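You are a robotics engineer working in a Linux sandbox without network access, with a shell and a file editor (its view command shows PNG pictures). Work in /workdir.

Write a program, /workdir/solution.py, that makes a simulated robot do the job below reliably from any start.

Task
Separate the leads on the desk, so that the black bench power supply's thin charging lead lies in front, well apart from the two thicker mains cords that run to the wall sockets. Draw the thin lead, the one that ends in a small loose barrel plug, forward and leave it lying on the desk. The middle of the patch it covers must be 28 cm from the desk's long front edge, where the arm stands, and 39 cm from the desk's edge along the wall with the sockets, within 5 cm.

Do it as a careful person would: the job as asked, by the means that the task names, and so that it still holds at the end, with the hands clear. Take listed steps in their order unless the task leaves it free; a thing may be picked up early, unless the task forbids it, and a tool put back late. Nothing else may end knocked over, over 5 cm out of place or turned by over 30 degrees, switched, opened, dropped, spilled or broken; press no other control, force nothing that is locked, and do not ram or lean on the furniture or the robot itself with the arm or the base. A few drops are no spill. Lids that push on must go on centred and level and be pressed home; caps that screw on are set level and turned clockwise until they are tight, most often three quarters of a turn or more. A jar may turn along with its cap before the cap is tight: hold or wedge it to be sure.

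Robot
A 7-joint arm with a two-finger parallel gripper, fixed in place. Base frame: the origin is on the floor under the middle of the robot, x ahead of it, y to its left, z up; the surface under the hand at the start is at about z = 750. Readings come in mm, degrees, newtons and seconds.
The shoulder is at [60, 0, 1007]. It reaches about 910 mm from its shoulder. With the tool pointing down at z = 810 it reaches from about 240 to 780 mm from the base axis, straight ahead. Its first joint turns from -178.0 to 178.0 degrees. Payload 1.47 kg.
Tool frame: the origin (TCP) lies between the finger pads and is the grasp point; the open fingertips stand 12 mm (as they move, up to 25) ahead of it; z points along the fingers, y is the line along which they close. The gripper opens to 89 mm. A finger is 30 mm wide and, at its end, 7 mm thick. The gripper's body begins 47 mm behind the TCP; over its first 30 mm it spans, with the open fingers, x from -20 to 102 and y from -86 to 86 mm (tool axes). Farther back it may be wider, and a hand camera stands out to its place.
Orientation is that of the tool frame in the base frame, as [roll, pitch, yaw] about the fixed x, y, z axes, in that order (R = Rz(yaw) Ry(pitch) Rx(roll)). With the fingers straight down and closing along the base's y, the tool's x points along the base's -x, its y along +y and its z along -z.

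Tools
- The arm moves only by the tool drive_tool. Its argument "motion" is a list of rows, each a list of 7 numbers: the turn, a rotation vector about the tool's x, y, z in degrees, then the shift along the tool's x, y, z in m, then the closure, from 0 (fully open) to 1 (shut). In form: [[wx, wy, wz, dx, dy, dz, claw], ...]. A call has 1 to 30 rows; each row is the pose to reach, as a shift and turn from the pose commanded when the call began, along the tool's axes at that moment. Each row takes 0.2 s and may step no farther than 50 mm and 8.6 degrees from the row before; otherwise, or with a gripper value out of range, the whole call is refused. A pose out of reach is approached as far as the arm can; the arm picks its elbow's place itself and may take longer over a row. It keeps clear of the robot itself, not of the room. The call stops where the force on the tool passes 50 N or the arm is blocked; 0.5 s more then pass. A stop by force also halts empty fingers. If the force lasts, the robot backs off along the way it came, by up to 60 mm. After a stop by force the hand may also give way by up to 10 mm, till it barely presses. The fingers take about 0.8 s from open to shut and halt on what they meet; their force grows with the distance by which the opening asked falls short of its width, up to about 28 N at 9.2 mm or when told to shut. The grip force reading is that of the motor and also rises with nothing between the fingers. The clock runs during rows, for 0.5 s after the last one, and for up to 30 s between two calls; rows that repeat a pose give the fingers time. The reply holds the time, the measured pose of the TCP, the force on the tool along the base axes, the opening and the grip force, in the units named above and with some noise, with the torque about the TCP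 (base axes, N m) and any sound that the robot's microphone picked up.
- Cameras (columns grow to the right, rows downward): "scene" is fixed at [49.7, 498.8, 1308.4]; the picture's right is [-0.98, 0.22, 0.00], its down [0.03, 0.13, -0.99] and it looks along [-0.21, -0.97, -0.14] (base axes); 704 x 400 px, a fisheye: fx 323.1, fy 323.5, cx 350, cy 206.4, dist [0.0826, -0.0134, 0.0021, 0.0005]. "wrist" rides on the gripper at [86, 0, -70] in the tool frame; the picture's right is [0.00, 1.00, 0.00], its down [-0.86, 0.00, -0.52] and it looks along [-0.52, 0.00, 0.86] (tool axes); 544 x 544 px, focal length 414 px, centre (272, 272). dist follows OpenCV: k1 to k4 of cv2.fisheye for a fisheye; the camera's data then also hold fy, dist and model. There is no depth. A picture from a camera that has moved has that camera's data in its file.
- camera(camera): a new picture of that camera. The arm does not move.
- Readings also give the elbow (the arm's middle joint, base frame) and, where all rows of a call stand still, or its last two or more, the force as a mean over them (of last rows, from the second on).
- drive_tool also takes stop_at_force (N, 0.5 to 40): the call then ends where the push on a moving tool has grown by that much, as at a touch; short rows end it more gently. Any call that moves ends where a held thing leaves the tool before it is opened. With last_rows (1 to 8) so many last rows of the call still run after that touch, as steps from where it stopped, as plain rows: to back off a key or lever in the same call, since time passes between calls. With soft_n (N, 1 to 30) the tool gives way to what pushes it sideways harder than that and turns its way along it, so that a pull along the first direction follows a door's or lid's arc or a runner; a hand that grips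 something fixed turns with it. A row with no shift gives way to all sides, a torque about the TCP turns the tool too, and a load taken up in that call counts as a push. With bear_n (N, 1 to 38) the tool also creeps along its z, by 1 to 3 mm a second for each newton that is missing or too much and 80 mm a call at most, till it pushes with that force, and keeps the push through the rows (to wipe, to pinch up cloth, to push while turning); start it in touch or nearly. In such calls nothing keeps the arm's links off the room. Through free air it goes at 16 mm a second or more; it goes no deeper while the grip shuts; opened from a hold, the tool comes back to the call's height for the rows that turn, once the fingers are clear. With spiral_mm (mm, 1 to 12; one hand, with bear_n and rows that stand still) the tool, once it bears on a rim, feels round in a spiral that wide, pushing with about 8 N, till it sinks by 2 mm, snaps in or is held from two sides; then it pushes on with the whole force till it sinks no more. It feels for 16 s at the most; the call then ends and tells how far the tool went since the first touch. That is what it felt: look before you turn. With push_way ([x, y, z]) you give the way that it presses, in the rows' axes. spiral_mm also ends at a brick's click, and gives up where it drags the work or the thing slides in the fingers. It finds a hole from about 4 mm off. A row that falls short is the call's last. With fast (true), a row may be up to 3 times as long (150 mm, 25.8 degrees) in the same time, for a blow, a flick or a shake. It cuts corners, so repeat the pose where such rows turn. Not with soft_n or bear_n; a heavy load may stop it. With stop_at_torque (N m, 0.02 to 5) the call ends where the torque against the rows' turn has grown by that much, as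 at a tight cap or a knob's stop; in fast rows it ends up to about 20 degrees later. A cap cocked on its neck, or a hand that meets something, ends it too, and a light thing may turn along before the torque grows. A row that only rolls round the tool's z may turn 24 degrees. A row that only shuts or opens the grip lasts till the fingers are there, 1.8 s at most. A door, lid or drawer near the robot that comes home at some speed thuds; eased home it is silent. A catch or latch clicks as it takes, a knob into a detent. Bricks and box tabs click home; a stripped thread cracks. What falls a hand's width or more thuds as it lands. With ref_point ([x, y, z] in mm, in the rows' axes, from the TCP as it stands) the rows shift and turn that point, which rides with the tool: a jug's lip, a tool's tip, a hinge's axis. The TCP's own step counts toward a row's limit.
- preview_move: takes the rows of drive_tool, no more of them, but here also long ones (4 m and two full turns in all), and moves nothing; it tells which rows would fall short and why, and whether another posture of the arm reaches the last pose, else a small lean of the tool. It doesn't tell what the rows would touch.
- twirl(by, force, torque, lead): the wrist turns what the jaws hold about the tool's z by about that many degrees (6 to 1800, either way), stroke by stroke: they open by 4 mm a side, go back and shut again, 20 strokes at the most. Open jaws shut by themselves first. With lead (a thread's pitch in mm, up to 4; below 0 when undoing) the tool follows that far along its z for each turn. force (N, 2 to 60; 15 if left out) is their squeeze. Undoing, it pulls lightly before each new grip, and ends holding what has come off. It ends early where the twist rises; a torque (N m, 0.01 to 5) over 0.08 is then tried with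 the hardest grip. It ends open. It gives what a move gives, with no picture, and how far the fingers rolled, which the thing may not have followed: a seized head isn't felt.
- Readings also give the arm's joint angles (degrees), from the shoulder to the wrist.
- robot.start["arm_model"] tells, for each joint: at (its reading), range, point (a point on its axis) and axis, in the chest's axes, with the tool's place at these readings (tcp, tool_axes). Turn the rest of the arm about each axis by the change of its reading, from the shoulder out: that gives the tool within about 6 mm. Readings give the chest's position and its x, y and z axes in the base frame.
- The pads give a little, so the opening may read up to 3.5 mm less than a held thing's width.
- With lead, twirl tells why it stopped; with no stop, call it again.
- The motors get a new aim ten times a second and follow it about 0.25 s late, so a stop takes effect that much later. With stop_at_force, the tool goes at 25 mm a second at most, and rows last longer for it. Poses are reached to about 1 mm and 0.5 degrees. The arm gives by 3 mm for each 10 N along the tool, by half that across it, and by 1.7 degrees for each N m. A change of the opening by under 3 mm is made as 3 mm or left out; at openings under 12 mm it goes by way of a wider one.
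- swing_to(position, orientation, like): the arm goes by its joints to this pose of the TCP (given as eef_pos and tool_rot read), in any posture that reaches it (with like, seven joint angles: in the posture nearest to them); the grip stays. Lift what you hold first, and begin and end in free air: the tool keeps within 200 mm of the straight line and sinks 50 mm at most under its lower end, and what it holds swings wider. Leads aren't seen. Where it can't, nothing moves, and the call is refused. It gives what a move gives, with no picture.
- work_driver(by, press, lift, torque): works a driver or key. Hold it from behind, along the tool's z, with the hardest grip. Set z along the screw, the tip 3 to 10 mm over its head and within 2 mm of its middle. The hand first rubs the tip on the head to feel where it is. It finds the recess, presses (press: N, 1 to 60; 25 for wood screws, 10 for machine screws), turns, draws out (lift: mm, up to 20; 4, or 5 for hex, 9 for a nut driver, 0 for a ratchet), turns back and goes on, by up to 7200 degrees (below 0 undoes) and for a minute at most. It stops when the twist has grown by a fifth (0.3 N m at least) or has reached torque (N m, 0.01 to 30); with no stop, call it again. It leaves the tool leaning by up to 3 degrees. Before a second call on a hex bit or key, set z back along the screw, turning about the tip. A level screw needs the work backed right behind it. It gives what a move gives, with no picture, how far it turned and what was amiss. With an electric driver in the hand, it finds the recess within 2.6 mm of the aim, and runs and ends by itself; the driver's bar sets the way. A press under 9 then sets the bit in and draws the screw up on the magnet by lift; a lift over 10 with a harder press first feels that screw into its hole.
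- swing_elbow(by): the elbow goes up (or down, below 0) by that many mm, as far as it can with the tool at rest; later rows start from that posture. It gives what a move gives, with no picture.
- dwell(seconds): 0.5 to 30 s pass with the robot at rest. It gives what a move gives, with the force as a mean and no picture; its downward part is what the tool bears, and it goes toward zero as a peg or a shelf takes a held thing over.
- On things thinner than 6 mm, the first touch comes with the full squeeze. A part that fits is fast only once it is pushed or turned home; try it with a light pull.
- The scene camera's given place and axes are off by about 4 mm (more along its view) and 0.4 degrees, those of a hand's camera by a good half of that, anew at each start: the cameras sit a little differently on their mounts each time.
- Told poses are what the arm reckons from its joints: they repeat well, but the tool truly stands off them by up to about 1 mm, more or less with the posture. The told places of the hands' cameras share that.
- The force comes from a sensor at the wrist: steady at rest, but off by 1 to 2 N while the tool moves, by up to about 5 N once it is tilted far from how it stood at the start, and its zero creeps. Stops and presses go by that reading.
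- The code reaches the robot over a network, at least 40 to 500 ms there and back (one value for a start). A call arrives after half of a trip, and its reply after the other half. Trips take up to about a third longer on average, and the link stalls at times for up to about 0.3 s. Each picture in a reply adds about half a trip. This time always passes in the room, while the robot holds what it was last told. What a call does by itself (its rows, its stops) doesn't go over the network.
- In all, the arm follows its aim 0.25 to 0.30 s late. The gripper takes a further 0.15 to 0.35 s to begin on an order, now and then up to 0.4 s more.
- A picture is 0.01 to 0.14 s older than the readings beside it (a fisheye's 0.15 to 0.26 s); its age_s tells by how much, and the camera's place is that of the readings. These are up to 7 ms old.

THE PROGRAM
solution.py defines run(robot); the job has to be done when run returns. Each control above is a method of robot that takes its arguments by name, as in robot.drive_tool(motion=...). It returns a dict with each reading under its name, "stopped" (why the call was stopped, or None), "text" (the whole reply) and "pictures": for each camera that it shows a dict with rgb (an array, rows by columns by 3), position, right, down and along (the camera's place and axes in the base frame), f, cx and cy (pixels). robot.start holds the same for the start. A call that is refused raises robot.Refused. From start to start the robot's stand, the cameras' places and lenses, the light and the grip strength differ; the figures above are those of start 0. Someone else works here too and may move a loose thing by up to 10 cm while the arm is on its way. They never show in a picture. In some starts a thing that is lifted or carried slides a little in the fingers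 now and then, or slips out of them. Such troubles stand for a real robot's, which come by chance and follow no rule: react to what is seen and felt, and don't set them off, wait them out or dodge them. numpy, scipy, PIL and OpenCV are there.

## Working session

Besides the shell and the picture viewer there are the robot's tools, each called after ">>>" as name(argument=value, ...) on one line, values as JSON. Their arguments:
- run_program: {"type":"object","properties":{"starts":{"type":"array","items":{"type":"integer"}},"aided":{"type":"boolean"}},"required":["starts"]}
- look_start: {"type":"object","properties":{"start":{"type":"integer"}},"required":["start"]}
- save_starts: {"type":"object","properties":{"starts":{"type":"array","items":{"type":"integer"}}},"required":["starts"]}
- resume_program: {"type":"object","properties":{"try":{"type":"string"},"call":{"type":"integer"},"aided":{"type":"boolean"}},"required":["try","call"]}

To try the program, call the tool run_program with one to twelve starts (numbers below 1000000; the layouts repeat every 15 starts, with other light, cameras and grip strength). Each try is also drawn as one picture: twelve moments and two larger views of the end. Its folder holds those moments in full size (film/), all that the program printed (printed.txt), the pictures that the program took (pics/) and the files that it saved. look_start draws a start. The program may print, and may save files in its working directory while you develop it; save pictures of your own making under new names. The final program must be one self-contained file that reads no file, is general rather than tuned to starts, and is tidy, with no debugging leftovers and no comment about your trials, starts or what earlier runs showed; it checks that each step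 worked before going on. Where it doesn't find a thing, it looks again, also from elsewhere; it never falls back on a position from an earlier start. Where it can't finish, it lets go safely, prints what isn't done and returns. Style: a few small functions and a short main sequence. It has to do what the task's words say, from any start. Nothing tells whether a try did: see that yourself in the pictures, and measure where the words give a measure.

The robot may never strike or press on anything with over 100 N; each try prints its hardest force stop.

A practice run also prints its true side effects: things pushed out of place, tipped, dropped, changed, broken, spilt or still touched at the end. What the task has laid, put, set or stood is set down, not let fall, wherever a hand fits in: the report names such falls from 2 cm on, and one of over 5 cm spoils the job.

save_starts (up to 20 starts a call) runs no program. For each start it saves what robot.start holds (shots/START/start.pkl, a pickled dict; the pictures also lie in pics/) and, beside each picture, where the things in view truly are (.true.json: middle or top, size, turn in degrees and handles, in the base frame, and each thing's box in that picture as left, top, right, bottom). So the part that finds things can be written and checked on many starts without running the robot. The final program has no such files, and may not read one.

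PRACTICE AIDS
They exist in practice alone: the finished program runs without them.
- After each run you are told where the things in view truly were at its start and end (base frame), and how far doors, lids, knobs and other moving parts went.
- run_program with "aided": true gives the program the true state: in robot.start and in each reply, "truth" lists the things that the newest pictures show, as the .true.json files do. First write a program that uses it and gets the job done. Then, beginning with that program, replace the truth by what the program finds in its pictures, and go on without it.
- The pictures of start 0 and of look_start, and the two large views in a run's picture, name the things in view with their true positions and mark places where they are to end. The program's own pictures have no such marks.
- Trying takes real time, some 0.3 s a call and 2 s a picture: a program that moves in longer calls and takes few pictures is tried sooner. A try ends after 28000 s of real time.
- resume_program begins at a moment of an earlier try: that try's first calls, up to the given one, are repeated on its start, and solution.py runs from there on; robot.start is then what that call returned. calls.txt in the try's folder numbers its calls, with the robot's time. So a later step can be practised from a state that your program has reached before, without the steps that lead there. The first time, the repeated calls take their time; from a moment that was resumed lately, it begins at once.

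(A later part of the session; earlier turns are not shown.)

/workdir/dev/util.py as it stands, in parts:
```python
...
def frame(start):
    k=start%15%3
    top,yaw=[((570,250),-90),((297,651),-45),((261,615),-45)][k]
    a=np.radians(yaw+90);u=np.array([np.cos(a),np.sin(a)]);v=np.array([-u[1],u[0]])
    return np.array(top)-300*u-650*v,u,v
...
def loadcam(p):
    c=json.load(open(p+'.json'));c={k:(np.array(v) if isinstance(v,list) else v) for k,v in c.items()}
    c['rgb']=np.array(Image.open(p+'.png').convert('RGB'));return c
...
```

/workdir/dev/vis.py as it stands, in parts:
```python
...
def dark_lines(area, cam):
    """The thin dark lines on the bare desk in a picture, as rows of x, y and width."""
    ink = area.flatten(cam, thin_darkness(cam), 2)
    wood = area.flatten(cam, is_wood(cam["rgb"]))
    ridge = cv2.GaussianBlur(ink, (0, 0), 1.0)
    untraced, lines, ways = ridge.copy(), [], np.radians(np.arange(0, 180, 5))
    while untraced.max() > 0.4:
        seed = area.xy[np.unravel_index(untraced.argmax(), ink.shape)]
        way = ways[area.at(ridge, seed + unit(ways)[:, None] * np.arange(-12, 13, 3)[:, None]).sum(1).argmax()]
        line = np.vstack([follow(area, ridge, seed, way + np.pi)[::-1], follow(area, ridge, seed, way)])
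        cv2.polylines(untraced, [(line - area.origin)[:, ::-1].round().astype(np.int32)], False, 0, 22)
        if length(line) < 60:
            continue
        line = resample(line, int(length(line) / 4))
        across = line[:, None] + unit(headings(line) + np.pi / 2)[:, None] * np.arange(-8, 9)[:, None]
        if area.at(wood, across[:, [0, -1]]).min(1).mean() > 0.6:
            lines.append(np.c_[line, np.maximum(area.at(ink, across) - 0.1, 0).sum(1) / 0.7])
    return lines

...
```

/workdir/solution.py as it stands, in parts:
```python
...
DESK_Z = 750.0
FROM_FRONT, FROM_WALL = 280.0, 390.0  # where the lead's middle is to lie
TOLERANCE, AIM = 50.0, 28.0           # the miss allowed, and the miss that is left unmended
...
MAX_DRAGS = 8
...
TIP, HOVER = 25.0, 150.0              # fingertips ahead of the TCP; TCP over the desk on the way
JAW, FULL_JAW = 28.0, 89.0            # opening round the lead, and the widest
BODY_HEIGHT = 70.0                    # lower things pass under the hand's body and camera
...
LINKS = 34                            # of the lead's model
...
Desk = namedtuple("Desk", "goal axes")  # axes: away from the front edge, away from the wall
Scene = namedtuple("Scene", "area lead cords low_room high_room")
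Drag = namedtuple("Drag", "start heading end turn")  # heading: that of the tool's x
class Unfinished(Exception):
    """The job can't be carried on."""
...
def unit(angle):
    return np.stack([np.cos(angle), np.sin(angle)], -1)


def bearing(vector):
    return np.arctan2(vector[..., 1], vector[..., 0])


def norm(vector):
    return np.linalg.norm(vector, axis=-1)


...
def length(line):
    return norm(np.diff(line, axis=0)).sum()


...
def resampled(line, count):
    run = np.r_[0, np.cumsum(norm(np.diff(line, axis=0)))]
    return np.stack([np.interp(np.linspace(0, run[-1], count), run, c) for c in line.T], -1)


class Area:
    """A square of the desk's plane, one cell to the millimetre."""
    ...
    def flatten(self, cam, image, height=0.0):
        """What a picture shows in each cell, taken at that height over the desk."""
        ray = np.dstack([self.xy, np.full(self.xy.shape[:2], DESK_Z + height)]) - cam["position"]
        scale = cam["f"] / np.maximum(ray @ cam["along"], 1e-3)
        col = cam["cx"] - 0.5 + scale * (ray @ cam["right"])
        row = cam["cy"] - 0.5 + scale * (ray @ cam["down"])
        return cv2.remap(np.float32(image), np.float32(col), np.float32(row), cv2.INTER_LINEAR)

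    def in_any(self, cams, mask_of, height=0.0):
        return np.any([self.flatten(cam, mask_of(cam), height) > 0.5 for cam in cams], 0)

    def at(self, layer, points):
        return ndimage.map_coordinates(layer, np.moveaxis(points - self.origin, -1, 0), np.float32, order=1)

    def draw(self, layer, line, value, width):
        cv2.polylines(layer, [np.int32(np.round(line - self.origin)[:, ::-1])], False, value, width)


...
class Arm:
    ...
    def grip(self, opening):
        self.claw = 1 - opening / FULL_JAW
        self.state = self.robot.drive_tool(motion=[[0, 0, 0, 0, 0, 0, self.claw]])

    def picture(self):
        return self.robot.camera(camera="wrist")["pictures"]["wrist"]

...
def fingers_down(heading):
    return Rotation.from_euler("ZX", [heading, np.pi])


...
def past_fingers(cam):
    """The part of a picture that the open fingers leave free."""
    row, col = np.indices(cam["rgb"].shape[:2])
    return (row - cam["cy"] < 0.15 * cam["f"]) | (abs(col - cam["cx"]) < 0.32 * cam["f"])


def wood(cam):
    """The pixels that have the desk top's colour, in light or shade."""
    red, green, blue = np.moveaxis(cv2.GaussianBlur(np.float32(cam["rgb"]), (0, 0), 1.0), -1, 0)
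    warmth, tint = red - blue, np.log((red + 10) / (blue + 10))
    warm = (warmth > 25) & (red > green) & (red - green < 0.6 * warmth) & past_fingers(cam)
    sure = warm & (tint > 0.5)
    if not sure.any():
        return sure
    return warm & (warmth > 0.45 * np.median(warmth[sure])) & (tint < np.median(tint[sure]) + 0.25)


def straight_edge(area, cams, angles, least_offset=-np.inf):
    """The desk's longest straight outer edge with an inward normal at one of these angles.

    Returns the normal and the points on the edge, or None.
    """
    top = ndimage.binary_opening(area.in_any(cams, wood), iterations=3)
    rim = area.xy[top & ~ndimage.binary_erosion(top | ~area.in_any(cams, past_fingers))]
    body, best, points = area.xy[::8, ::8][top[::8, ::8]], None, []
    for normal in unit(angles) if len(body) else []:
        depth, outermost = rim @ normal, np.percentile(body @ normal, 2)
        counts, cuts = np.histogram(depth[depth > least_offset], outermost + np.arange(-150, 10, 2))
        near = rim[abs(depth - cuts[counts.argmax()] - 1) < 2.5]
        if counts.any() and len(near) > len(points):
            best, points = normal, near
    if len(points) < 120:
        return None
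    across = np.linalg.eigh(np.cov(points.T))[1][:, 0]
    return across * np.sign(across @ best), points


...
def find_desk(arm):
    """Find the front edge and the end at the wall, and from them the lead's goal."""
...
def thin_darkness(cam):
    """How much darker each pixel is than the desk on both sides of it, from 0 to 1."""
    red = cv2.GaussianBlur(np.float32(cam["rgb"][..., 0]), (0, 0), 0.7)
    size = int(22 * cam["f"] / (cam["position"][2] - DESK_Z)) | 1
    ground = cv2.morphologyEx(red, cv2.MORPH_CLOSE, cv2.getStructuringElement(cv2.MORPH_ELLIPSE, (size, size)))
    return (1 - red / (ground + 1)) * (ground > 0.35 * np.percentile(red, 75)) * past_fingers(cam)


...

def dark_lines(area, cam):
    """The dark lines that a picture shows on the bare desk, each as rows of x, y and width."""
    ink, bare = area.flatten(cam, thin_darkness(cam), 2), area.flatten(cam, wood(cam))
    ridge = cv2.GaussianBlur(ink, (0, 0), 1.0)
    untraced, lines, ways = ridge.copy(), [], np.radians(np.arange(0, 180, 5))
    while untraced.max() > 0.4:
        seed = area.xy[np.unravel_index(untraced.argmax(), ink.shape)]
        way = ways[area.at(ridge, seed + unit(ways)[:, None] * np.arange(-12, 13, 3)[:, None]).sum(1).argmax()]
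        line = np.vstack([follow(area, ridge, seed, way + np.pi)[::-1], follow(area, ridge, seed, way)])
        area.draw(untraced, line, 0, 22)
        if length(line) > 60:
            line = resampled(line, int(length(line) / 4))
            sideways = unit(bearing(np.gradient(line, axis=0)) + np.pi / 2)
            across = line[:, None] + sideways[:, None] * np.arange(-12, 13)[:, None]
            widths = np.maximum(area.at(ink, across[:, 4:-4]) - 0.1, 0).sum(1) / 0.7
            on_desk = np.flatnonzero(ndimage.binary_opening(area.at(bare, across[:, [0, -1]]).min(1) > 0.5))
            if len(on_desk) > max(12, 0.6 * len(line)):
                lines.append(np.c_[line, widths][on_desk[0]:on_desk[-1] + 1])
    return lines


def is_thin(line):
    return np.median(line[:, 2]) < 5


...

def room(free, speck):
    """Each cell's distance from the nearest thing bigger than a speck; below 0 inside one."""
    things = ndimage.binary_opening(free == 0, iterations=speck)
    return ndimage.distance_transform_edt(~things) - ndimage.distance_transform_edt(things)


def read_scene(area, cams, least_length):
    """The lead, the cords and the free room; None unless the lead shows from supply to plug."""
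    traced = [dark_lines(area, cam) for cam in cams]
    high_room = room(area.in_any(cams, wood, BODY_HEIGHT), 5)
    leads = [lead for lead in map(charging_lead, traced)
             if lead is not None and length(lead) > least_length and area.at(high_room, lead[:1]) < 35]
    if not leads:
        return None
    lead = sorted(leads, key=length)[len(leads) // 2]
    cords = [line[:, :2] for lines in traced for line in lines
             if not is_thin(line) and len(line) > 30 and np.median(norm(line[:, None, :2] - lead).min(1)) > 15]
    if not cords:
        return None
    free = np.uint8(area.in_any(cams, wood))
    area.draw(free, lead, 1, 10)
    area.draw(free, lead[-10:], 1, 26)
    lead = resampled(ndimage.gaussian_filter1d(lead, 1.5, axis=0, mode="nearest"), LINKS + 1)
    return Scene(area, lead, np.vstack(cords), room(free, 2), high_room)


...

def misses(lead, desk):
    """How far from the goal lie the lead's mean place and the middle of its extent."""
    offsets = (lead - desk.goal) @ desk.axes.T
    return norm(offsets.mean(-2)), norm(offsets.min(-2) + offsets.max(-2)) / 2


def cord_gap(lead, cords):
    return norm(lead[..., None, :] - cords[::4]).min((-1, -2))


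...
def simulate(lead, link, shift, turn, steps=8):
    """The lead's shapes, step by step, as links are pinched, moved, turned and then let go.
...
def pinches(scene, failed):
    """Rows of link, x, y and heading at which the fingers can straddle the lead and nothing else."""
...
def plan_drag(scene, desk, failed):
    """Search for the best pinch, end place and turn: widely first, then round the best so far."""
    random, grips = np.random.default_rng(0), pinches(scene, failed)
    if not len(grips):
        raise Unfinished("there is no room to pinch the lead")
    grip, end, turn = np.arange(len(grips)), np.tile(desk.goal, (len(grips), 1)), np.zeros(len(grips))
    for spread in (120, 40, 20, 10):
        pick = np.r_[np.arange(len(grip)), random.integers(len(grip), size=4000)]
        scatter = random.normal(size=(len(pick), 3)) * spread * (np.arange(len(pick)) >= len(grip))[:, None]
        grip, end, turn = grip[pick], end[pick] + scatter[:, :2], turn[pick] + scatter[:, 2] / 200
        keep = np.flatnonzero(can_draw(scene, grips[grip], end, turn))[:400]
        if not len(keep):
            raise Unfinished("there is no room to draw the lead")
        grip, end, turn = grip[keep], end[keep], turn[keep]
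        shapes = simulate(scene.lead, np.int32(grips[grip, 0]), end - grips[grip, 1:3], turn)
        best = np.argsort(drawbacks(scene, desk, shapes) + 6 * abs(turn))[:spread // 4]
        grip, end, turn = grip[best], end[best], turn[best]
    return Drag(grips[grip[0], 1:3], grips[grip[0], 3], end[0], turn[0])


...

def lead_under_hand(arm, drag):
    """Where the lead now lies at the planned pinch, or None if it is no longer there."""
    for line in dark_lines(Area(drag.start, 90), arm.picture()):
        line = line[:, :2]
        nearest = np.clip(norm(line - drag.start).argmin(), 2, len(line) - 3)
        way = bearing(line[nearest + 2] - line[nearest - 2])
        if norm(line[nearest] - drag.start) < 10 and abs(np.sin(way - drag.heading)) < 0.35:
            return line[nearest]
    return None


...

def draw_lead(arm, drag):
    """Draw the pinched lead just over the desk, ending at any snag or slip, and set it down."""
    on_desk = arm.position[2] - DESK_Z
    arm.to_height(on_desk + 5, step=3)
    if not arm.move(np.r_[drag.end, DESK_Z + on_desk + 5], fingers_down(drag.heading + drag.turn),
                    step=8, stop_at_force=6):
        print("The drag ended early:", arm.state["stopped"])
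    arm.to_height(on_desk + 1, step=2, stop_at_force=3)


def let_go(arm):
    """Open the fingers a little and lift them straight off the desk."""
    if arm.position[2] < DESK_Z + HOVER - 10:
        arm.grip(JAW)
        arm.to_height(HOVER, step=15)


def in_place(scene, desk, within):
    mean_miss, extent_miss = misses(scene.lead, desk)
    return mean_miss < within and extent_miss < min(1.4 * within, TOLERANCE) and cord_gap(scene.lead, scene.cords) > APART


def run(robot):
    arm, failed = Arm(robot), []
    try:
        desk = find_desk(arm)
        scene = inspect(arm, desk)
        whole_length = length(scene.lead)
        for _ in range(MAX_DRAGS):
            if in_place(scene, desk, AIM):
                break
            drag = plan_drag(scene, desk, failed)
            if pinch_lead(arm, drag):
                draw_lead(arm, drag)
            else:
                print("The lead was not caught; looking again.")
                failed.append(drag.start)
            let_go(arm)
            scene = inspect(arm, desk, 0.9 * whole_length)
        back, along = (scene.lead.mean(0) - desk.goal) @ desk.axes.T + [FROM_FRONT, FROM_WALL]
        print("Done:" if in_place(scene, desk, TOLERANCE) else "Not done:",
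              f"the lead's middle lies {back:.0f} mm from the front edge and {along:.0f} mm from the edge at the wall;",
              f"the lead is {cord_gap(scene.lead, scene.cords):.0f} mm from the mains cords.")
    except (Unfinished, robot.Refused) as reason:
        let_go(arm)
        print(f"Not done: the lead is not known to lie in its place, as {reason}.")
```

```bash
cd /workdir && cp solution.py dev/sol_v2.py && python3 - <<'E'
s=open('solution.py').read()
def rep(a,b):
    global s
    assert s.count(a)==1,(a,s.count(a))
    s=s.replace(a,b)
def between(a,b,new):
    global s
    i=s.index(a); j=s.index(b,i) if b else len(s)
    s=s[:i]+new+s[j:]
between("def is_thin(line):","def room(",'''def thickness(line):
    return np.median(line[:, 2])


def thinnest(lines):
    """The thinnest long line, joined up over short hidden stretches."""
    lead = min(lines, key=lambda line: (len(line) < 40, thickness(line)))
    for piece in sorted((line for line in lines if line is not lead), key=len, reverse=True):
        pairs = [(a, b) for a in (lead, lead[::-1]) for b in (piece, piece[::-1])]
        a, b = min(pairs, key=lambda pair: norm(pair[0][-1, :2] - pair[1][0, :2]))
        goes_on = norm(a[-1, :2] - b[0, :2]) < 50 and norm(a[:, :2] - b[len(b) // 2, :2]).min() > 8
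        if goes_on and thickness(piece) < 1.35 * thickness(lead):
            lead = np.vstack([a, b])
    return lead


def is_whole_lead(line, known):
    """Whether a line ends in a plug or, once the lead is known, has its root and its length."""
    if known is None:
        return length(line[:, :2]) > 250 and line[-9:, 2].mean() > 1.7 * thickness(line)
    return norm(line[0, :2] - known[0]) < 40 and 0.9 < length(line[:, :2]) / length(known) < 1.1


''')
between("def read_scene(","def misses(",'''def read_scene(area, cams, known):
    """The lead, the cords and the free room; None unless the lead shows from supply to plug."""
    traced = [lines for cam in cams if (lines := dark_lines(area, cam))]
    high_room = room(area.in_any(cams, wood, BODY_HEIGHT), 5)
    leads = [line for either in map(thinnest, traced) for line in (either, either[::-1])
             if is_whole_lead(line, known) and area.at(high_room, line[:1, :2]) < 40]
    if not leads:
        return None
    line = sorted(leads, key=len)[len(leads) // 2]
    lead, free = line[:, :2], np.uint8(area.in_any(cams, wood))
    cords = [other[:, :2] for lines in traced for other in lines if len(other) > 30
             and thickness(other) > 1.2 * thickness(line) and np.median(norm(other[:, None, :2] - lead).min(1)) > 15]
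    area.draw(free, lead, 1, 10)
    area.draw(free, lead[-10:], 1, 26)
    lead = resampled(ndimage.gaussian_filter1d(lead, 1.5, axis=0, mode="nearest"), LINKS + 1)
    return Scene(area, lead, np.vstack(cords), room(free, 2), high_room) if cords else None


def inspect(arm, desk, known=None, setbacks=0):
    """Look at the desk round the goal from four sides; from elsewhere after a setback or if need be."""
    area, heading = Area(desk.goal, 420), bearing(desk.axes[0])
    arm.grip(FULL_JAW)
    for shift, height in np.roll([(0, 450), (-40, 500), (20, 400)], -setbacks, 0):
        cams = [arm.look(desk.goal + (ahead + shift) * unit(heading) + left * unit(heading + np.pi / 2),
                         height, heading, -0.5 * left)
                for ahead, left in ((-40, -110), (110, -200), (110, 200), (-40, 110))]
        if scene := read_scene(area, cams, known):
            return scene
    raise Unfinished("the charging lead could not be made out from end to end")


''')
rep('''    if not len(grips):
        raise Unfinished("there is no room to pinch the lead")
''','''    if not len(grips):
        return None
''')
rep('''            raise Unfinished("there is no room to draw the lead")
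''','''            return None
''')
rep('''"""Search for the best pinch, end place and turn: widely first, then round the best so far."""''','''"""The best pinch, end place and turn, sought widely and then round the best; None without room."""''')
between("def lead_under_hand(","def draw_lead(",'''def lead_at_pinch(cam, drag):
    """Where the lead now lies at the planned pinch, or None if it is no longer there."""
    for line in dark_lines(Area(drag.start, 90), cam):
        line = line[:, :2]
        nearest = np.clip(norm(line - drag.start).argmin(), 2, len(line) - 3)
        way = bearing(line[nearest + 2] - line[nearest - 2])
        if norm(line[nearest] - drag.start) < 10 and abs(np.sin(way - drag.heading)) < 0.35:
            return line[nearest]
    return None


def way_is_clear(cam, drag):
    """Whether nothing thicker than the lead has come to lie in the fingers' way."""
    area = Area(drag.start, 400)
    things = area.flatten(cam, past_fingers(cam) & ~wood(cam)) > 0.5
    return area.at(room(~things, 6), np.linspace(drag.start, drag.end)).min() > 10


def pinch_lead(arm, drag):
    """Set the fingertips on the desk astride the lead and shut them; tell whether they hold it."""
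    hand = fingers_down(drag.heading)
    if not arm.move(np.r_[drag.start, DESK_Z + HOVER], hand):
        return False
    cam = arm.picture()
    place = lead_at_pinch(cam, drag)
    if place is None or not way_is_clear(cam, drag):
        return False
    arm.grip(JAW)
    if not arm.move(np.r_[place, DESK_Z + TIP + 8], hand, stop_at_force=4):
        return False
    arm.move(np.r_[place, DESK_Z + TIP - 6], hand, step=2, stop_at_force=3)
    arm.grip(0)
    return 1.5 < arm.state["width"] < 8


''')
between("def run(robot):",None,'''def report(scene, desk):
    back, along = (scene.lead.mean(0) - desk.goal) @ desk.axes.T + [FROM_FRONT, FROM_WALL]
    print("Done:" if in_place(scene, desk, TOLERANCE) else "Not done:",
          f"the lead's middle lies {back:.0f} mm from the front edge and {along:.0f} mm from the edge at the wall;",
          f"the lead is {cord_gap(scene.lead, scene.cords):.0f} mm from the mains cords.")


def run(robot):
    arm, failed = Arm(robot), []
    try:
        desk = find_desk(arm)
        scene = first = inspect(arm, desk)
        for attempt in range(MAX_DRAGS):
            if in_place(scene, desk, AIM):
                break
            drag = plan_drag(scene, desk, failed)
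            if drag and pinch_lead(arm, drag):
                draw_lead(arm, drag)
            else:
                print("The lead was not pinched; looking again.")
                failed += [drag.start] if drag else []
            let_go(arm)
            scene = inspect(arm, desk, first.lead, attempt)
        report(scene, desk)
    except (Unfinished, robot.Refused) as reason:
        let_go(arm)
        print(f"Not done: the lead is not known to lie in its place, as {reason}.")
''')
open('solution.py','w').write(s)
E
cd dev && cat > t9.py <<'E'
"""Replay recorded pictures through the program's vision, with perturbed cameras."""
import sys,os; os.environ['OMP_NUM_THREADS']='1'; sys.path.insert(0,'/workdir')
import util, glob, time, numpy as np, cv2
from util import loadcam, frame
import solution as S
from multiprocessing import Pool
cv2.setNumThreads(1)
def fr(i): return frame({12:1,13:2}.get(i%15,i))
def perturb(c,p,rng):
    gain,cast,green,blur,noise,gamma=p
    im=np.float32(c['rgb'])
    if blur>0: im=cv2.GaussianBlur(im,(0,0),blur)
    if blur<0: im=im-blur*(im-cv2.GaussianBlur(im,(0,0),1.2))
    im=255*(np.clip(im,0,255)/255)**gamma*gain*np.array([1+cast,1+green,1-cast])+rng.normal(size=im.shape)*noise
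    return dict(c,rgb=np.uint8(np.clip(im,0,255)))
class FakeArm:
    def __init__(s,cams):
        s.cams=list(cams); s.position=cams[0]['position']; s.rotation=S.fingers_down(0); s.state={'joint angles':[0]*7}
    def move(s,*a,**k): pass
    def look(s,*a):
        if not s.cams: raise S.Unfinished('more looks')
        return s.cams.pop(0)
P={'same':(1,0,0,0,0,1),'dark':(.6,0,0,0,2,1),'bright':(1.45,0,0,0,0,1),'cold':(1,-.12,0,0,0,1),'warm':(1,.12,0,0,0,1),'green':(1,0,.08,0,0,1),'pink':(1,0,-.08,0,0,1),'blur':(1,0,0,1.1,0,1),'sharp':(1,0,0,-1,0,1),'noise':(1,0,0,0,8,1),'flat':(1,0,0,0,0,.75),'hard':(1.1,0,0,0,0,1.3)}
def one(job):
    run,name=job; i=int(run.split('start')[1]); o,u,v=fr(i); rng=np.random.default_rng(0)
    cams=[perturb(loadcam(f[:-4]),P[name],rng) for f in sorted(glob.glob(f'../runs/{run}/pics/*wrist.png'))][1:]
    s=f"{run[4:]} {name}:"; true=S.Desk(o+260*u+354*v,np.array([u,v])); bad=False
    try:
        desk=S.find_desk(FakeArm(cams[:3])); e=S.norm(desk.goal-true.goal); s+=f" goal {e:.0f}"; bad|=e>10
    except S.Unfinished as e: s+=f" DESK {e}"; desk=true; bad=True
    area=S.Area(desk.goal,420); sc=S.read_scene(area,cams[3:7],None)
    if sc is None: return s+" NOSCENE",True
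    g=S.pinches(sc,[]); s+=f" len {S.length(sc.lead):.0f} links {len(set(g[:,0]))}"; bad|=len(g)==0
    if PLAN:
        d=S.plan_drag(sc,desk,[])
        if d is None: s+=" NOPLAN"; bad=True
        else:
            k=g[S.norm(g[:,1:3]-d.start).argmin(),0]; sh=S.simulate(sc.lead,np.array([int(k)]),(d.end-d.start)[None],np.array([d.turn]))
            m=S.misses(np.vstack([sc.lead[:1],sh[-1,0]]),desk)[0]; s+=f" k{k:.0f} t{np.degrees(d.turn):.0f} miss {m:.0f}"; bad|=m>20
    h=cams[7]; hd=S.bearing(-h['down']); ray=h['along']; tcp=h['position'][:2]-86*S.unit(hd)
    d=S.Drag(tcp,hd,o+145*u+310*v,0); pl=S.lead_at_pinch(h,d); ok=S.way_is_clear(h,d); s+=f" pinch {'NONE' if pl is None else round(S.norm(pl-tcp))} clear {ok}"; bad|=pl is None or not ok
    s2=S.read_scene(area,cams[8:12],sc.lead)
    if s2 is None: return s+" NOSCENE2",True
    s+=f" end {np.round(S.misses(s2.lead,desk))} gap {S.cord_gap(s2.lead,s2.cords):.0f}"; bad|=not S.in_place(s2,desk,S.AIM)
    return s,bad
PLAN=os.environ.get('PLAN')
if __name__=='__main__':
    names=list(P) if sys.argv[1]=='all' else sys.argv[1].split(',')
    runs=[r.split('/')[-1] for p in sys.argv[2:] for r in sorted(glob.glob(f'../runs/{p}'))]
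    with Pool(2) as p: R=p.map(one,[(r,n) for n in names for r in runs],1)
    for s,b in R:
        if b or len(names)==1: print(s)
    print(sum(b for _,b in R),'bad of',len(R))
E
time python3 t9.py same '009*' '010*'
```

```text
start1 same: goal 2 len 676 links 6 pinch 3 clear True end [ 4. 21.] gap 155
start3 same: goal 8 len 672 links 17 pinch 2 clear True end [ 4. 17.] gap 155
start4 same: goal 2 len 672 links 6 pinch 0 clear True end [ 4. 20.] gap 153
start5 same: goal 3 len 680 links 10 pinch 3 clear True end [ 3. 23.] gap 153
start10 same: goal 2 len 672 links 6 pinch 2 clear True end [ 3. 19.] gap 150
start11 same: goal 3 len 670 links 12 pinch 5 clear True end [ 8. 24.] gap 156
start12 same: goal 1 len 684 links 5 pinch 3 clear True end [ 4. 21.] gap 153
start13 same: goal 3 len 664 links 12 pinch 4 clear True end [ 9. 23.] gap 152
start14 same: goal 5 len 676 links 11 pinch 4 clear True end [11. 23.] gap 147
start6 same: goal 7 len 668 links 20 pinch 6 clear True end [ 9. 22.] gap 151
start7 same: goal 4 len 680 links 6 pinch 2 clear True end [ 3. 21.] gap 154
start8 same: goal 1 len 679 links 11 pinch 5 clear True end [ 3. 20.] gap 148
start9 same: goal 4 len 676 links 17 pinch 3 clear True end [ 7. 26.] gap 151
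0 bad of 13
real	0m23.280s
user	0m37.177s
sys	0m5.160s
```

```bash
cd /workdir/dev && time python3 t9.py all '009*' '010*'
```

```text
start3 bright: DESK more looks len 668 links 18 pinch 2 clear True end [ 6. 21.] gap 155
start1 warm: DESK more looks len 679 links 6 pinch 3 clear True end [ 4. 22.] gap 158
start3 warm: DESK more looks len 676 links 16 pinch 2 clear True end [ 6. 21.] gap 22
start5 warm: DESK more looks len 684 links 10 pinch 3 clear True end [ 5. 17.] gap 154
start10 warm: DESK the desk's front edge was not found len 680 links 6 pinch 2 clear True end [ 4. 20.] gap 155
start11 warm: DESK more looks len 671 links 12 pinch 5 clear True end [ 5. 24.] gap 152
start12 warm: DESK more looks len 688 links 6 pinch 3 clear True end [ 6. 21.] gap 150
start14 warm: DESK more looks len 676 links 11 pinch 4 clear True end [12. 28.] gap 39
start6 warm: DESK more looks len 671 links 19 pinch 6 clear True end [ 7. 27.] gap 152
start7 warm: DESK more looks len 675 links 6 pinch 3 clear True end [ 7. 18.] gap 156
start8 warm: DESK more looks len 684 links 10 pinch 5 clear True end [ 4. 19.] gap 149
start9 warm: DESK more looks len 679 links 17 pinch 3 clear True end [ 8. 20.] gap 158
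start3 noise: DESK more looks len 676 links 16 pinch 0 clear True end [ 6. 21.] gap 156
start3 hard: DESK more looks len 672 links 16 pinch 2 clear True end [ 8. 20.] gap 173
14 bad of 156
real	4m10.760s
user	7m14.562s
sys	0m55.636s
```

```bash
cd /workdir/dev && cat > t10.py <<'E'
from t9 import *
from PIL import Image
rows=[]
for run,name in (('009_start3','same'),('009_start3','warm'),('010_start10','warm')):
    cams=[perturb(loadcam(f[:-4]),P[name],np.random.default_rng(0)) for f in sorted(glob.glob(f'../runs/{run}/pics/*wrist.png'))][1:]
    r=[]
    for c in cams[:2]:
        im=c['rgb'].copy(); im[S.wood(c),2]=255; r.append(im)
    c=cams[1]; b=cv2.GaussianBlur(np.float32(c['rgb']),(0,0),1); t=np.log((b[...,0]+10)/(b[...,2]+10)); m=np.median(t[S.wood(c)&(t>.7)])
    r.append(cv2.applyColorMap(np.uint8(np.clip((t-m+.7)*255,0,255)),cv2.COLORMAP_JET)[...,::-1]); print(m)
    rows.append(np.hstack(r))
Image.fromarray(np.vstack(rows)).resize((1300,1300)).save('../pics/o.png')
E
python3 t10.py
```

```text
0.9623698
1.1708927
1.0865495
```

View /workdir/pics/o.png

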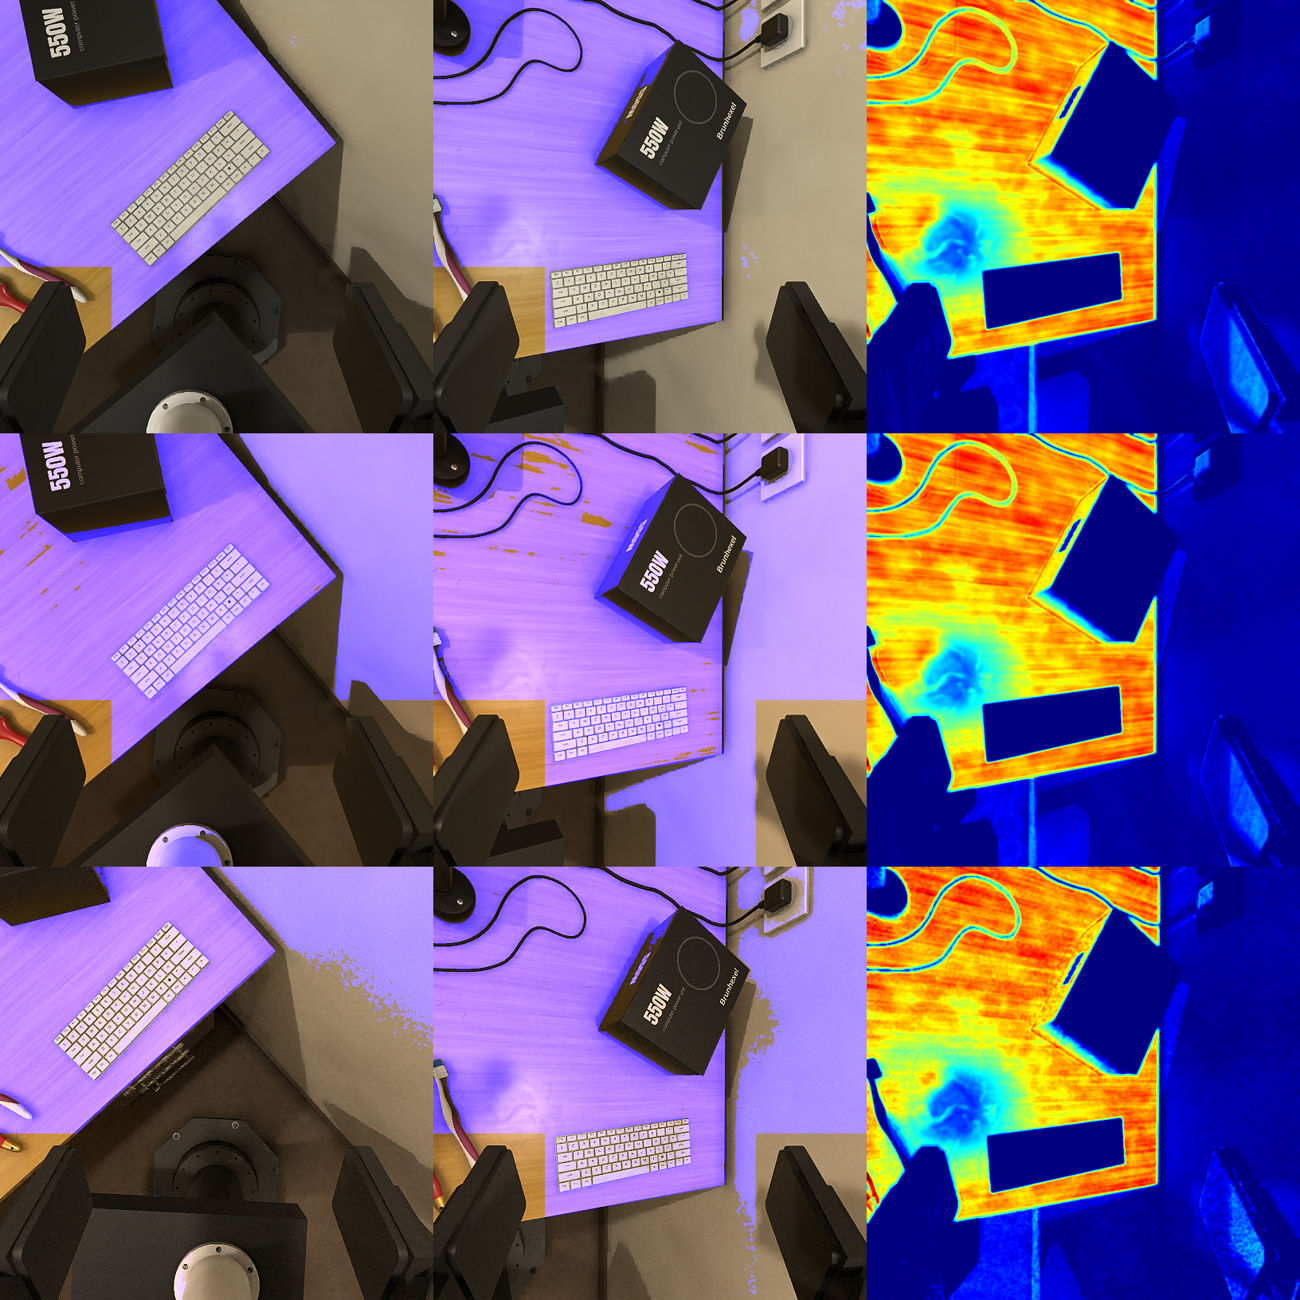

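```bash
cd /workdir && python3 - <<'E'
s=open('solution.py').read()
def rep(a,b):
    global s
    assert s.count(a)==1,(a,s.count(a))
    s=s.replace(a,b)
def between(a,b,new):
    global s
    i=s.index(a); j=s.index(b,i) if b else len(s)
    s=s[:i]+new+s[j:]
between("def wood(cam)","def straight_edge(",'''def wood(cam, paler=0.7):
    """The pixels that have the desk top's tint, in light or shade, or are up to that much paler."""
    red, green, blue = np.moveaxis(cv2.GaussianBlur(np.float32(cam["rgb"]), (0, 0), 1.0) + 10, -1, 0)
    tint = np.log(red / blue)
    warm = (red > green) & (np.log(red / green) < 0.6 * tint + 0.1) & past_fingers(cam)
    sure = warm & (red - blue > 30) & (tint > 0.5)
    if not sure.any():
        return sure
    tint -= np.percentile(tint[sure], 70)
    warmth = red * (1 - np.exp(-0.9 - tint))
    return warm & (-paler < tint) & (tint < 0.22) & (warmth > 0.42 * np.percentile(warmth[sure], 60))


''')
rep("area.in_any(cams, wood), iterations=3)","area.in_any(cams, lambda cam: wood(cam, 0.35)), iterations=3)")
rep("def dark_lines(area, cam):","def dark_lines(area, cam, bare):")
rep("    ink, bare = area.flatten(cam, thin_darkness(cam), 2), area.flatten(cam, wood(cam))\n","    ink = area.flatten(cam, thin_darkness(cam), 2)\n")
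rep('''    traced = [lines for cam in cams if (lines := dark_lines(area, cam))]
    high_room = room(area.in_any(cams, wood, BODY_HEIGHT), 5)
''','''    free, high_room = np.uint8(area.in_any(cams, wood)), room(area.in_any(cams, wood, BODY_HEIGHT), 5)
    traced = [lines for cam in cams if (lines := dark_lines(area, cam, free))]
''')
rep("    lead, free = line[:, :2], np.uint8(area.in_any(cams, wood))\n","    lead = line[:, :2]\n")
rep("def lead_at_pinch(cam, drag):","def lead_at_pinch(scene, cam, drag):")
rep("dark_lines(Area(drag.start, 90), cam)","dark_lines(scene.area, cam, np.uint8(scene.low_room > 0))")
between("def way_is_clear(","    hand = fingers_down(drag.heading)\n",'''def way_is_clear(scene, cam, drag):
    """Whether nothing thicker than the lead has come to lie in the fingers' way."""
    things = scene.area.flatten(cam, past_fingers(cam) & ~wood(cam)) > 0.5
    return scene.area.at(room(~things, 6), np.linspace(drag.start, drag.end)).min() > 10


def pinch_lead(arm, scene, drag, looked_again):
    """Set the fingertips on the desk astride the lead and shut them; tell whether they hold it.

    Glare can pass for a thing in the way, so a second look from four sides has the last word.
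    """
''')
rep('''    place = lead_at_pinch(cam, drag)
    if place is None or not way_is_clear(cam, drag):''','''    place = lead_at_pinch(scene, cam, drag)
    if place is None or not (looked_again or way_is_clear(scene, cam, drag)):''')
rep("pinch_lead(arm, drag):\n                draw","pinch_lead(arm, scene, drag, looked_again=bool(failed)):\n                draw")
open('solution.py','w').write(s)
t=open('dev/t9.py').read().replace("S.lead_at_pinch(h,d)","S.lead_at_pinch(sc,h,d)").replace("S.way_is_clear(h,d)","S.way_is_clear(sc,h,d)")
open('dev/t9.py','w').write(t)
E
cd dev; time python3 t9.py all '009*' '010*'
```

```text
start1 same: goal 2 len 688 links 6 pinch 2 clear True end [ 4. 18.] gap 37
start3 same: goal 8 len 680 links 17 pinch 2 clear True end [ 6. 14.] gap 35
start4 same: goal 2 len 676 links 6 pinch 2 clear True end [ 5. 17.] gap 36
start5 same: goal 3 len 684 links 11 pinch 3 clear True end [ 4. 19.] gap 36
start11 same: goal 3 len 672 links 12 pinch 5 clear True end [ 7. 23.] gap 46
start12 same: goal 1 len 690 links 6 pinch 3 clear True end [ 5. 19.] gap 35
start13 same: goal 3 len 671 links 12 pinch 3 clear True end [10. 24.] gap 52
start6 same: goal 7 len 671 links 20 pinch 6 clear True end [ 8. 21.] gap 50
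start7 same: goal 4 len 684 links 6 pinch 3 clear True end [ 4. 19.] gap 33
start8 same: goal 1 len 684 links 11 pinch 4 clear True end [ 4. 19.] gap 38
start1 dark: goal 2 len 684 links 6 pinch 3 clear True end [ 3. 21.] gap 34
start3 dark: goal 8 len 676 links 15 pinch 1 clear True end [ 6. 15.] gap 29
start4 dark: goal 2 len 680 links 6 pinch 1 clear True end [ 4. 22.] gap 29
start5 dark: goal 3 len 688 links 11 pinch 3 clear True end [ 3. 20.] gap 36
start10 dark: goal 2 len 684 links 6 pinch 2 clear True end [ 3. 19.] gap 36
start12 dark: goal 1 len 688 links 6 pinch 3 clear True end [ 4. 20.] gap 32
start13 dark: goal 3 len 676 links 11 pinch 4 clear True end [10. 24.] gap 52
start7 dark: goal 4 len 688 links 6 pinch 2 clear True end [ 4. 19.] gap 36
start8 dark: goal 1 len 684 links 11 pinch 5 clear True end [ 4. 18.] gap 37
start1 bright: goal 2 len 688 links 6 pinch 2 clear True end [ 4. 18.] gap 38
start3 bright: goal 8 len 684 links 17 pinch 2 clear True end [ 6. 15.] gap 36
start4 bright: goal 2 len 676 links 6 pinch 2 clear True end [ 4. 20.] gap 35
start5 bright: goal 3 len 684 links 11 pinch 3 clear True end [ 4. 19.] gap 36
start11 bright: goal 3 len 676 links 12 pinch 5 clear True end [ 7. 23.] gap 47
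start12 bright: goal 1 len 692 links 6 pinch 3 clear True end [ 5. 19.] gap 35
start13 bright: goal 3 len 675 links 11 pinch 3 clear True end [10. 24.] gap 48
start7 bright: goal 4 len 684 links 6 pinch 2 clear True end [ 4. 19.] gap 34
start8 bright: goal 1 len 683 links 11 pinch 5 clear True end [ 4. 19.] gap 30
start1 cold: goal 2 len 684 links 4 pinch 3 clear True end [ 3. 22.] gap 35
start3 cold: goal 7 len 684 links 17 pinch 1 clear True end [ 6. 15.] gap 34
start4 cold: goal 2 len 676 links 6 pinch 2 clear True end [ 5. 18.] gap 36
start5 cold: goal 3 len 684 links 11 pinch 3 clear True end [ 4. 19.] gap 36
start12 cold: goal 1 len 690 links 6 pinch 3 clear True end [ 4. 20.] gap 35
start7 cold: goal 4 len 684 links 6 pinch 2 clear True end [ 4. 19.] gap 33
start8 cold: goal 1 len 684 links 11 pinch 4 clear True end [ 4. 19.] gap 30
start1 warm: goal 2 len 688 links 6 pinch 3 clear True end [ 4. 21.] gap 35
start3 warm: goal 7 len 680 links 15 pinch 2 clear True end [ 6. 15.] gap 34
start4 warm: goal 2 len 676 links 6 pinch 2 clear True end [ 4. 20.] gap 28
start5 warm: goal 3 len 684 links 11 pinch 3 clear True end [ 4. 19.] gap 36
start10 warm: goal 2 len 684 links 6 pinch 2 clear True end [ 3. 19.] gap 32
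start11 warm: goal 3 len 676 links 12 pinch 5 clear True end [ 7. 23.] gap 46
start12 warm: goal 1 len 690 links 6 pinch 3 clear True end [ 4. 20.] gap 35
start13 warm: goal 3 len 675 links 11 pinch 3 clear True end [ 9. 24.] gap 48
start6 warm: goal 7 len 671 links 19 pinch 6 clear True end [ 8. 21.] gap 48
start7 warm: goal 4 len 684 links 6 pinch 3 clear True end [ 4. 19.] gap 36
start8 warm: goal 1 len 683 links 11 pinch 5 clear True end [ 4. 19.] gap 30
start1 green: goal 2 len 688 links 6 pinch 2 clear True end [ 4. 18.] gap 37
start3 green: goal 8 len 680 links 17 pinch 2 clear True end [ 6. 14.] gap 35
start4 green: goal 2 len 676 links 6 pinch 2 clear True end [ 5. 17.] gap 36
start5 green: goal 3 len 684 links 11 pinch 3 clear True end [ 4. 19.] gap 36
start11 green: goal 3 len 672 links 12 pinch 5 clear True end [ 7. 23.] gap 46
start12 green: goal 1 len 690 links 6 pinch 3 clear True end [ 5. 19.] gap 35
start13 green: goal 3 len 671 links 12 pinch 3 clear True end [10. 24.] gap 52
start6 green: goal 7 len 671 links 20 pinch 6 clear True end [ 8. 21.] gap 50
start7 green: goal 4 len 684 links 6 pinch 3 clear True end [ 4. 19.] gap 33
start8 green: goal 1 len 684 links 11 pinch 4 clear True end [ 4. 19.] gap 38
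start1 pink: goal 2 len 688 links 6 pinch 2 clear True end [ 4. 18.] gap 37
start3 pink: goal 8 len 680 links 17 pinch 2 clear True end [ 6. 14.] gap 35
start4 pink: goal 2 len 676 links 6 pinch 2 clear True end [ 5. 17.] gap 36
start5 pink: goal 3 len 684 links 11 pinch 3 clear True end [ 4. 19.] gap 36
start11 pink: goal 3 len 672 links 12 pinch 5 clear True end [ 7. 23.] gap 46
start12 pink: goal 1 len 690 links 6 pinch 3 clear True end [ 5. 19.] gap 35
start13 pink: goal 3 len 671 links 12 pinch 3 clear True end [10. 24.] gap 52
start6 pink: goal 7 len 671 links 20 pinch 6 clear True end [ 8. 21.] gap 50
start7 pink: goal 4 len 684 links 6 pinch 3 clear True end [ 4. 19.] gap 33
start8 pink: goal 1 len 684 links 11 pinch 4 clear True end [ 4. 19.] gap 38
start1 blur: goal 2 len 680 links 6 pinch 3 clear True end [ 4. 17.] gap 33
start3 blur: goal 8 len 680 links 17 pinch 1 clear True end [ 6. 14.] gap 32
start4 blur: goal 2 len 677 links 6 pinch 1 clear True end [ 5. 18.] gap 36
start5 blur: goal 3 len 684 links 10 pinch 3 clear True end [ 3. 20.] gap 39
start12 blur: goal 2 len 688 links 6 pinch 3 clear True end [ 4. 19.] gap 33
start13 blur: goal 3 len 671 links 12 pinch 3 clear True end [ 9. 22.] gap 51
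start7 blur: goal 4 len 684 links 6 pinch 2 clear True end [ 4. 20.] gap 33
start8 blur: goal 2 len 684 links 11 pinch 4 clear True end [ 4. 18.] gap 31
start1 sharp: goal 2 len 688 links 6 pinch 3 clear True end [ 3. 19.] gap 35
start3 sharp: goal 8 len 684 links 17 pinch 1 clear True end [ 7. 14.] gap 29
start4 sharp: goal 2 len 687 links 6 pinch 2 clear True end [ 4. 19.] gap 32
start5 sharp: goal 2 len 688 links 11 pinch 3 clear True end [ 4. 22.] gap 33
start10 sharp: goal 2 len 683 links 6 pinch 2 clear True end [ 5. 18.] gap 30
start11 sharp: goal 3 len 676 links 11 pinch 4 clear True end [ 7. 24.] gap 45
start13 sharp: goal 3 len 671 links 11 pinch 3 clear True end [ 9. 24.] gap 46
start6 sharp: goal 7 len 671 links 19 pinch 6 clear True end [ 8. 22.] gap 51
start7 sharp: goal 4 len 688 links 6 pinch 3 clear True end [ 4. 19.] gap 36
start8 sharp: goal 1 len 688 links 10 pinch 4 clear True end [ 4. 18.] gap 35
start1 noise: goal 2 len 684 links 6 pinch 3 clear True end [ 3. 19.] gap 35
start3 noise: goal 7 len 676 links 17 pinch 1 clear True end [ 7. 14.] gap 37
start4 noise: goal 2 len 680 links 6 pinch 0 clear True end [ 4. 22.] gap 30
start5 noise: goal 3 len 688 links 11 pinch 3 clear True end [ 3. 20.] gap 35
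start11 noise: goal 3 len 676 links 12 pinch 4 clear True end [ 7. 22.] gap 43
start12 noise: goal 2 len 694 links 6 pinch 3 clear True end [ 4. 20.] gap 35
start13 noise: goal 3 len 672 links 11 pinch 3 clear True end [10. 24.] gap 52
start6 noise: goal 7 len 671 links 20 pinch 6 clear True end [ 9. 22.] gap 49
start7 noise: goal 4 len 688 links 6 pinch 2 clear True end [ 4. 19.] gap 36
start8 noise: goal 1 len 684 links 11 pinch 4 clear True end [ 4. 18.] gap 37
start1 flat: goal 1 len 684 links 6 pinch 2 clear True end [ 2. 20.] gap 26
start3 flat: goal 8 len 684 links 20 pinch 2 clear True end [ 4. 17.] gap 25
start4 flat: goal 3 len 680 links 6 pinch 1 clear True end [ 3. 20.] gap 30
start5 flat: goal 4 len 684 links 10 pinch 3 clear True end [ 3. 21.] gap 37
start11 flat: goal 4 len 672 links 12 pinch 4 clear True end [ 9. 25.] gap 46
start13 flat: goal 2 len 668 links 11 pinch 3 clear True end [10. 26.] gap 44
start14 flat: goal 4 len 672 links 11 pinch 4 clear True end [10. 21.] gap 53
start7 flat: goal 5 len 680 links 6 pinch 2 clear True end [ 3. 20.] gap 37
start8 flat: goal 3 len 680 links 11 pinch 5 clear True end [ 3. 20.] gap 37
start9 flat: goal 6 len 676 links 20 pinch 3 clear True end [ 8. 27.] gap 52
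start1 hard: goal 3 len 676 links 6 pinch 3 clear True end [ 6. 16.] gap 26
start3 hard: goal 8 len 676 links 12 pinch 2 clear True end [10. 11.] gap 29
start4 hard: goal 2 len 676 links 6 pinch 1 clear True end [ 6. 17.] gap 24
start5 hard: goal 2 len 680 links 11 pinch 3 clear True end [ 6. 17.] gap 39
start12 hard: goal 2 len 684 links 6 pinch 3 clear True end [ 6. 18.] gap 25
start7 hard: goal 3 len 684 links 6 pinch 2 clear True end [ 6. 17.] gap 36
start8 hard: goal 1 len 684 links 10 pinch 4 clear True end [ 6. 16.] gap 32
111 bad of 156
real	4m30.246s
user	7m40.261s
sys	0m56.817s
```

```bash
cd /workdir/dev && sed -i 's/    for s,b in R:/    for s,b in (R if len(names)==1 else [r for r in R if r[1]][:14]):/' t9.py && cat > t11.py <<'E'
from t9 import *
from PIL import Image
run,name,k=sys.argv[1],sys.argv[2],int(sys.argv[3])
i=int(run.split('start')[1]); o,u,v=fr(i)
cams=[perturb(loadcam(f[:-4]),P[name],np.random.default_rng(0)) for f in sorted(glob.glob(f'../runs/{run}/pics/*wrist.png'))][1:][k:k+4]
area=S.Area(o+260*u+354*v,420); free=np.uint8(area.in_any(cams,S.wood)); T=[]
for c in cams:
    im=area.flatten(c,c['rgb']).astype(np.uint8); im[free==0,2]=150
    for l in S.dark_lines(area,c,free):
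        area.draw(im,l[:,:2],(0,255,0),1); cv2.putText(im,f"{S.thickness(l):.1f}/{len(l)}",tuple(np.int32(l[len(l)//2,:2]-area.origin)[::-1].tolist()),0,.6,(255,255,255),2)
    T.append(im)
Image.fromarray(np.vstack([np.hstack(T[:2]),np.hstack(T[2:])])).resize((1300,1300)).save('../pics/o.png')
E
python3 t11.py 009_start1 same 8
```

```text
(no output)
```

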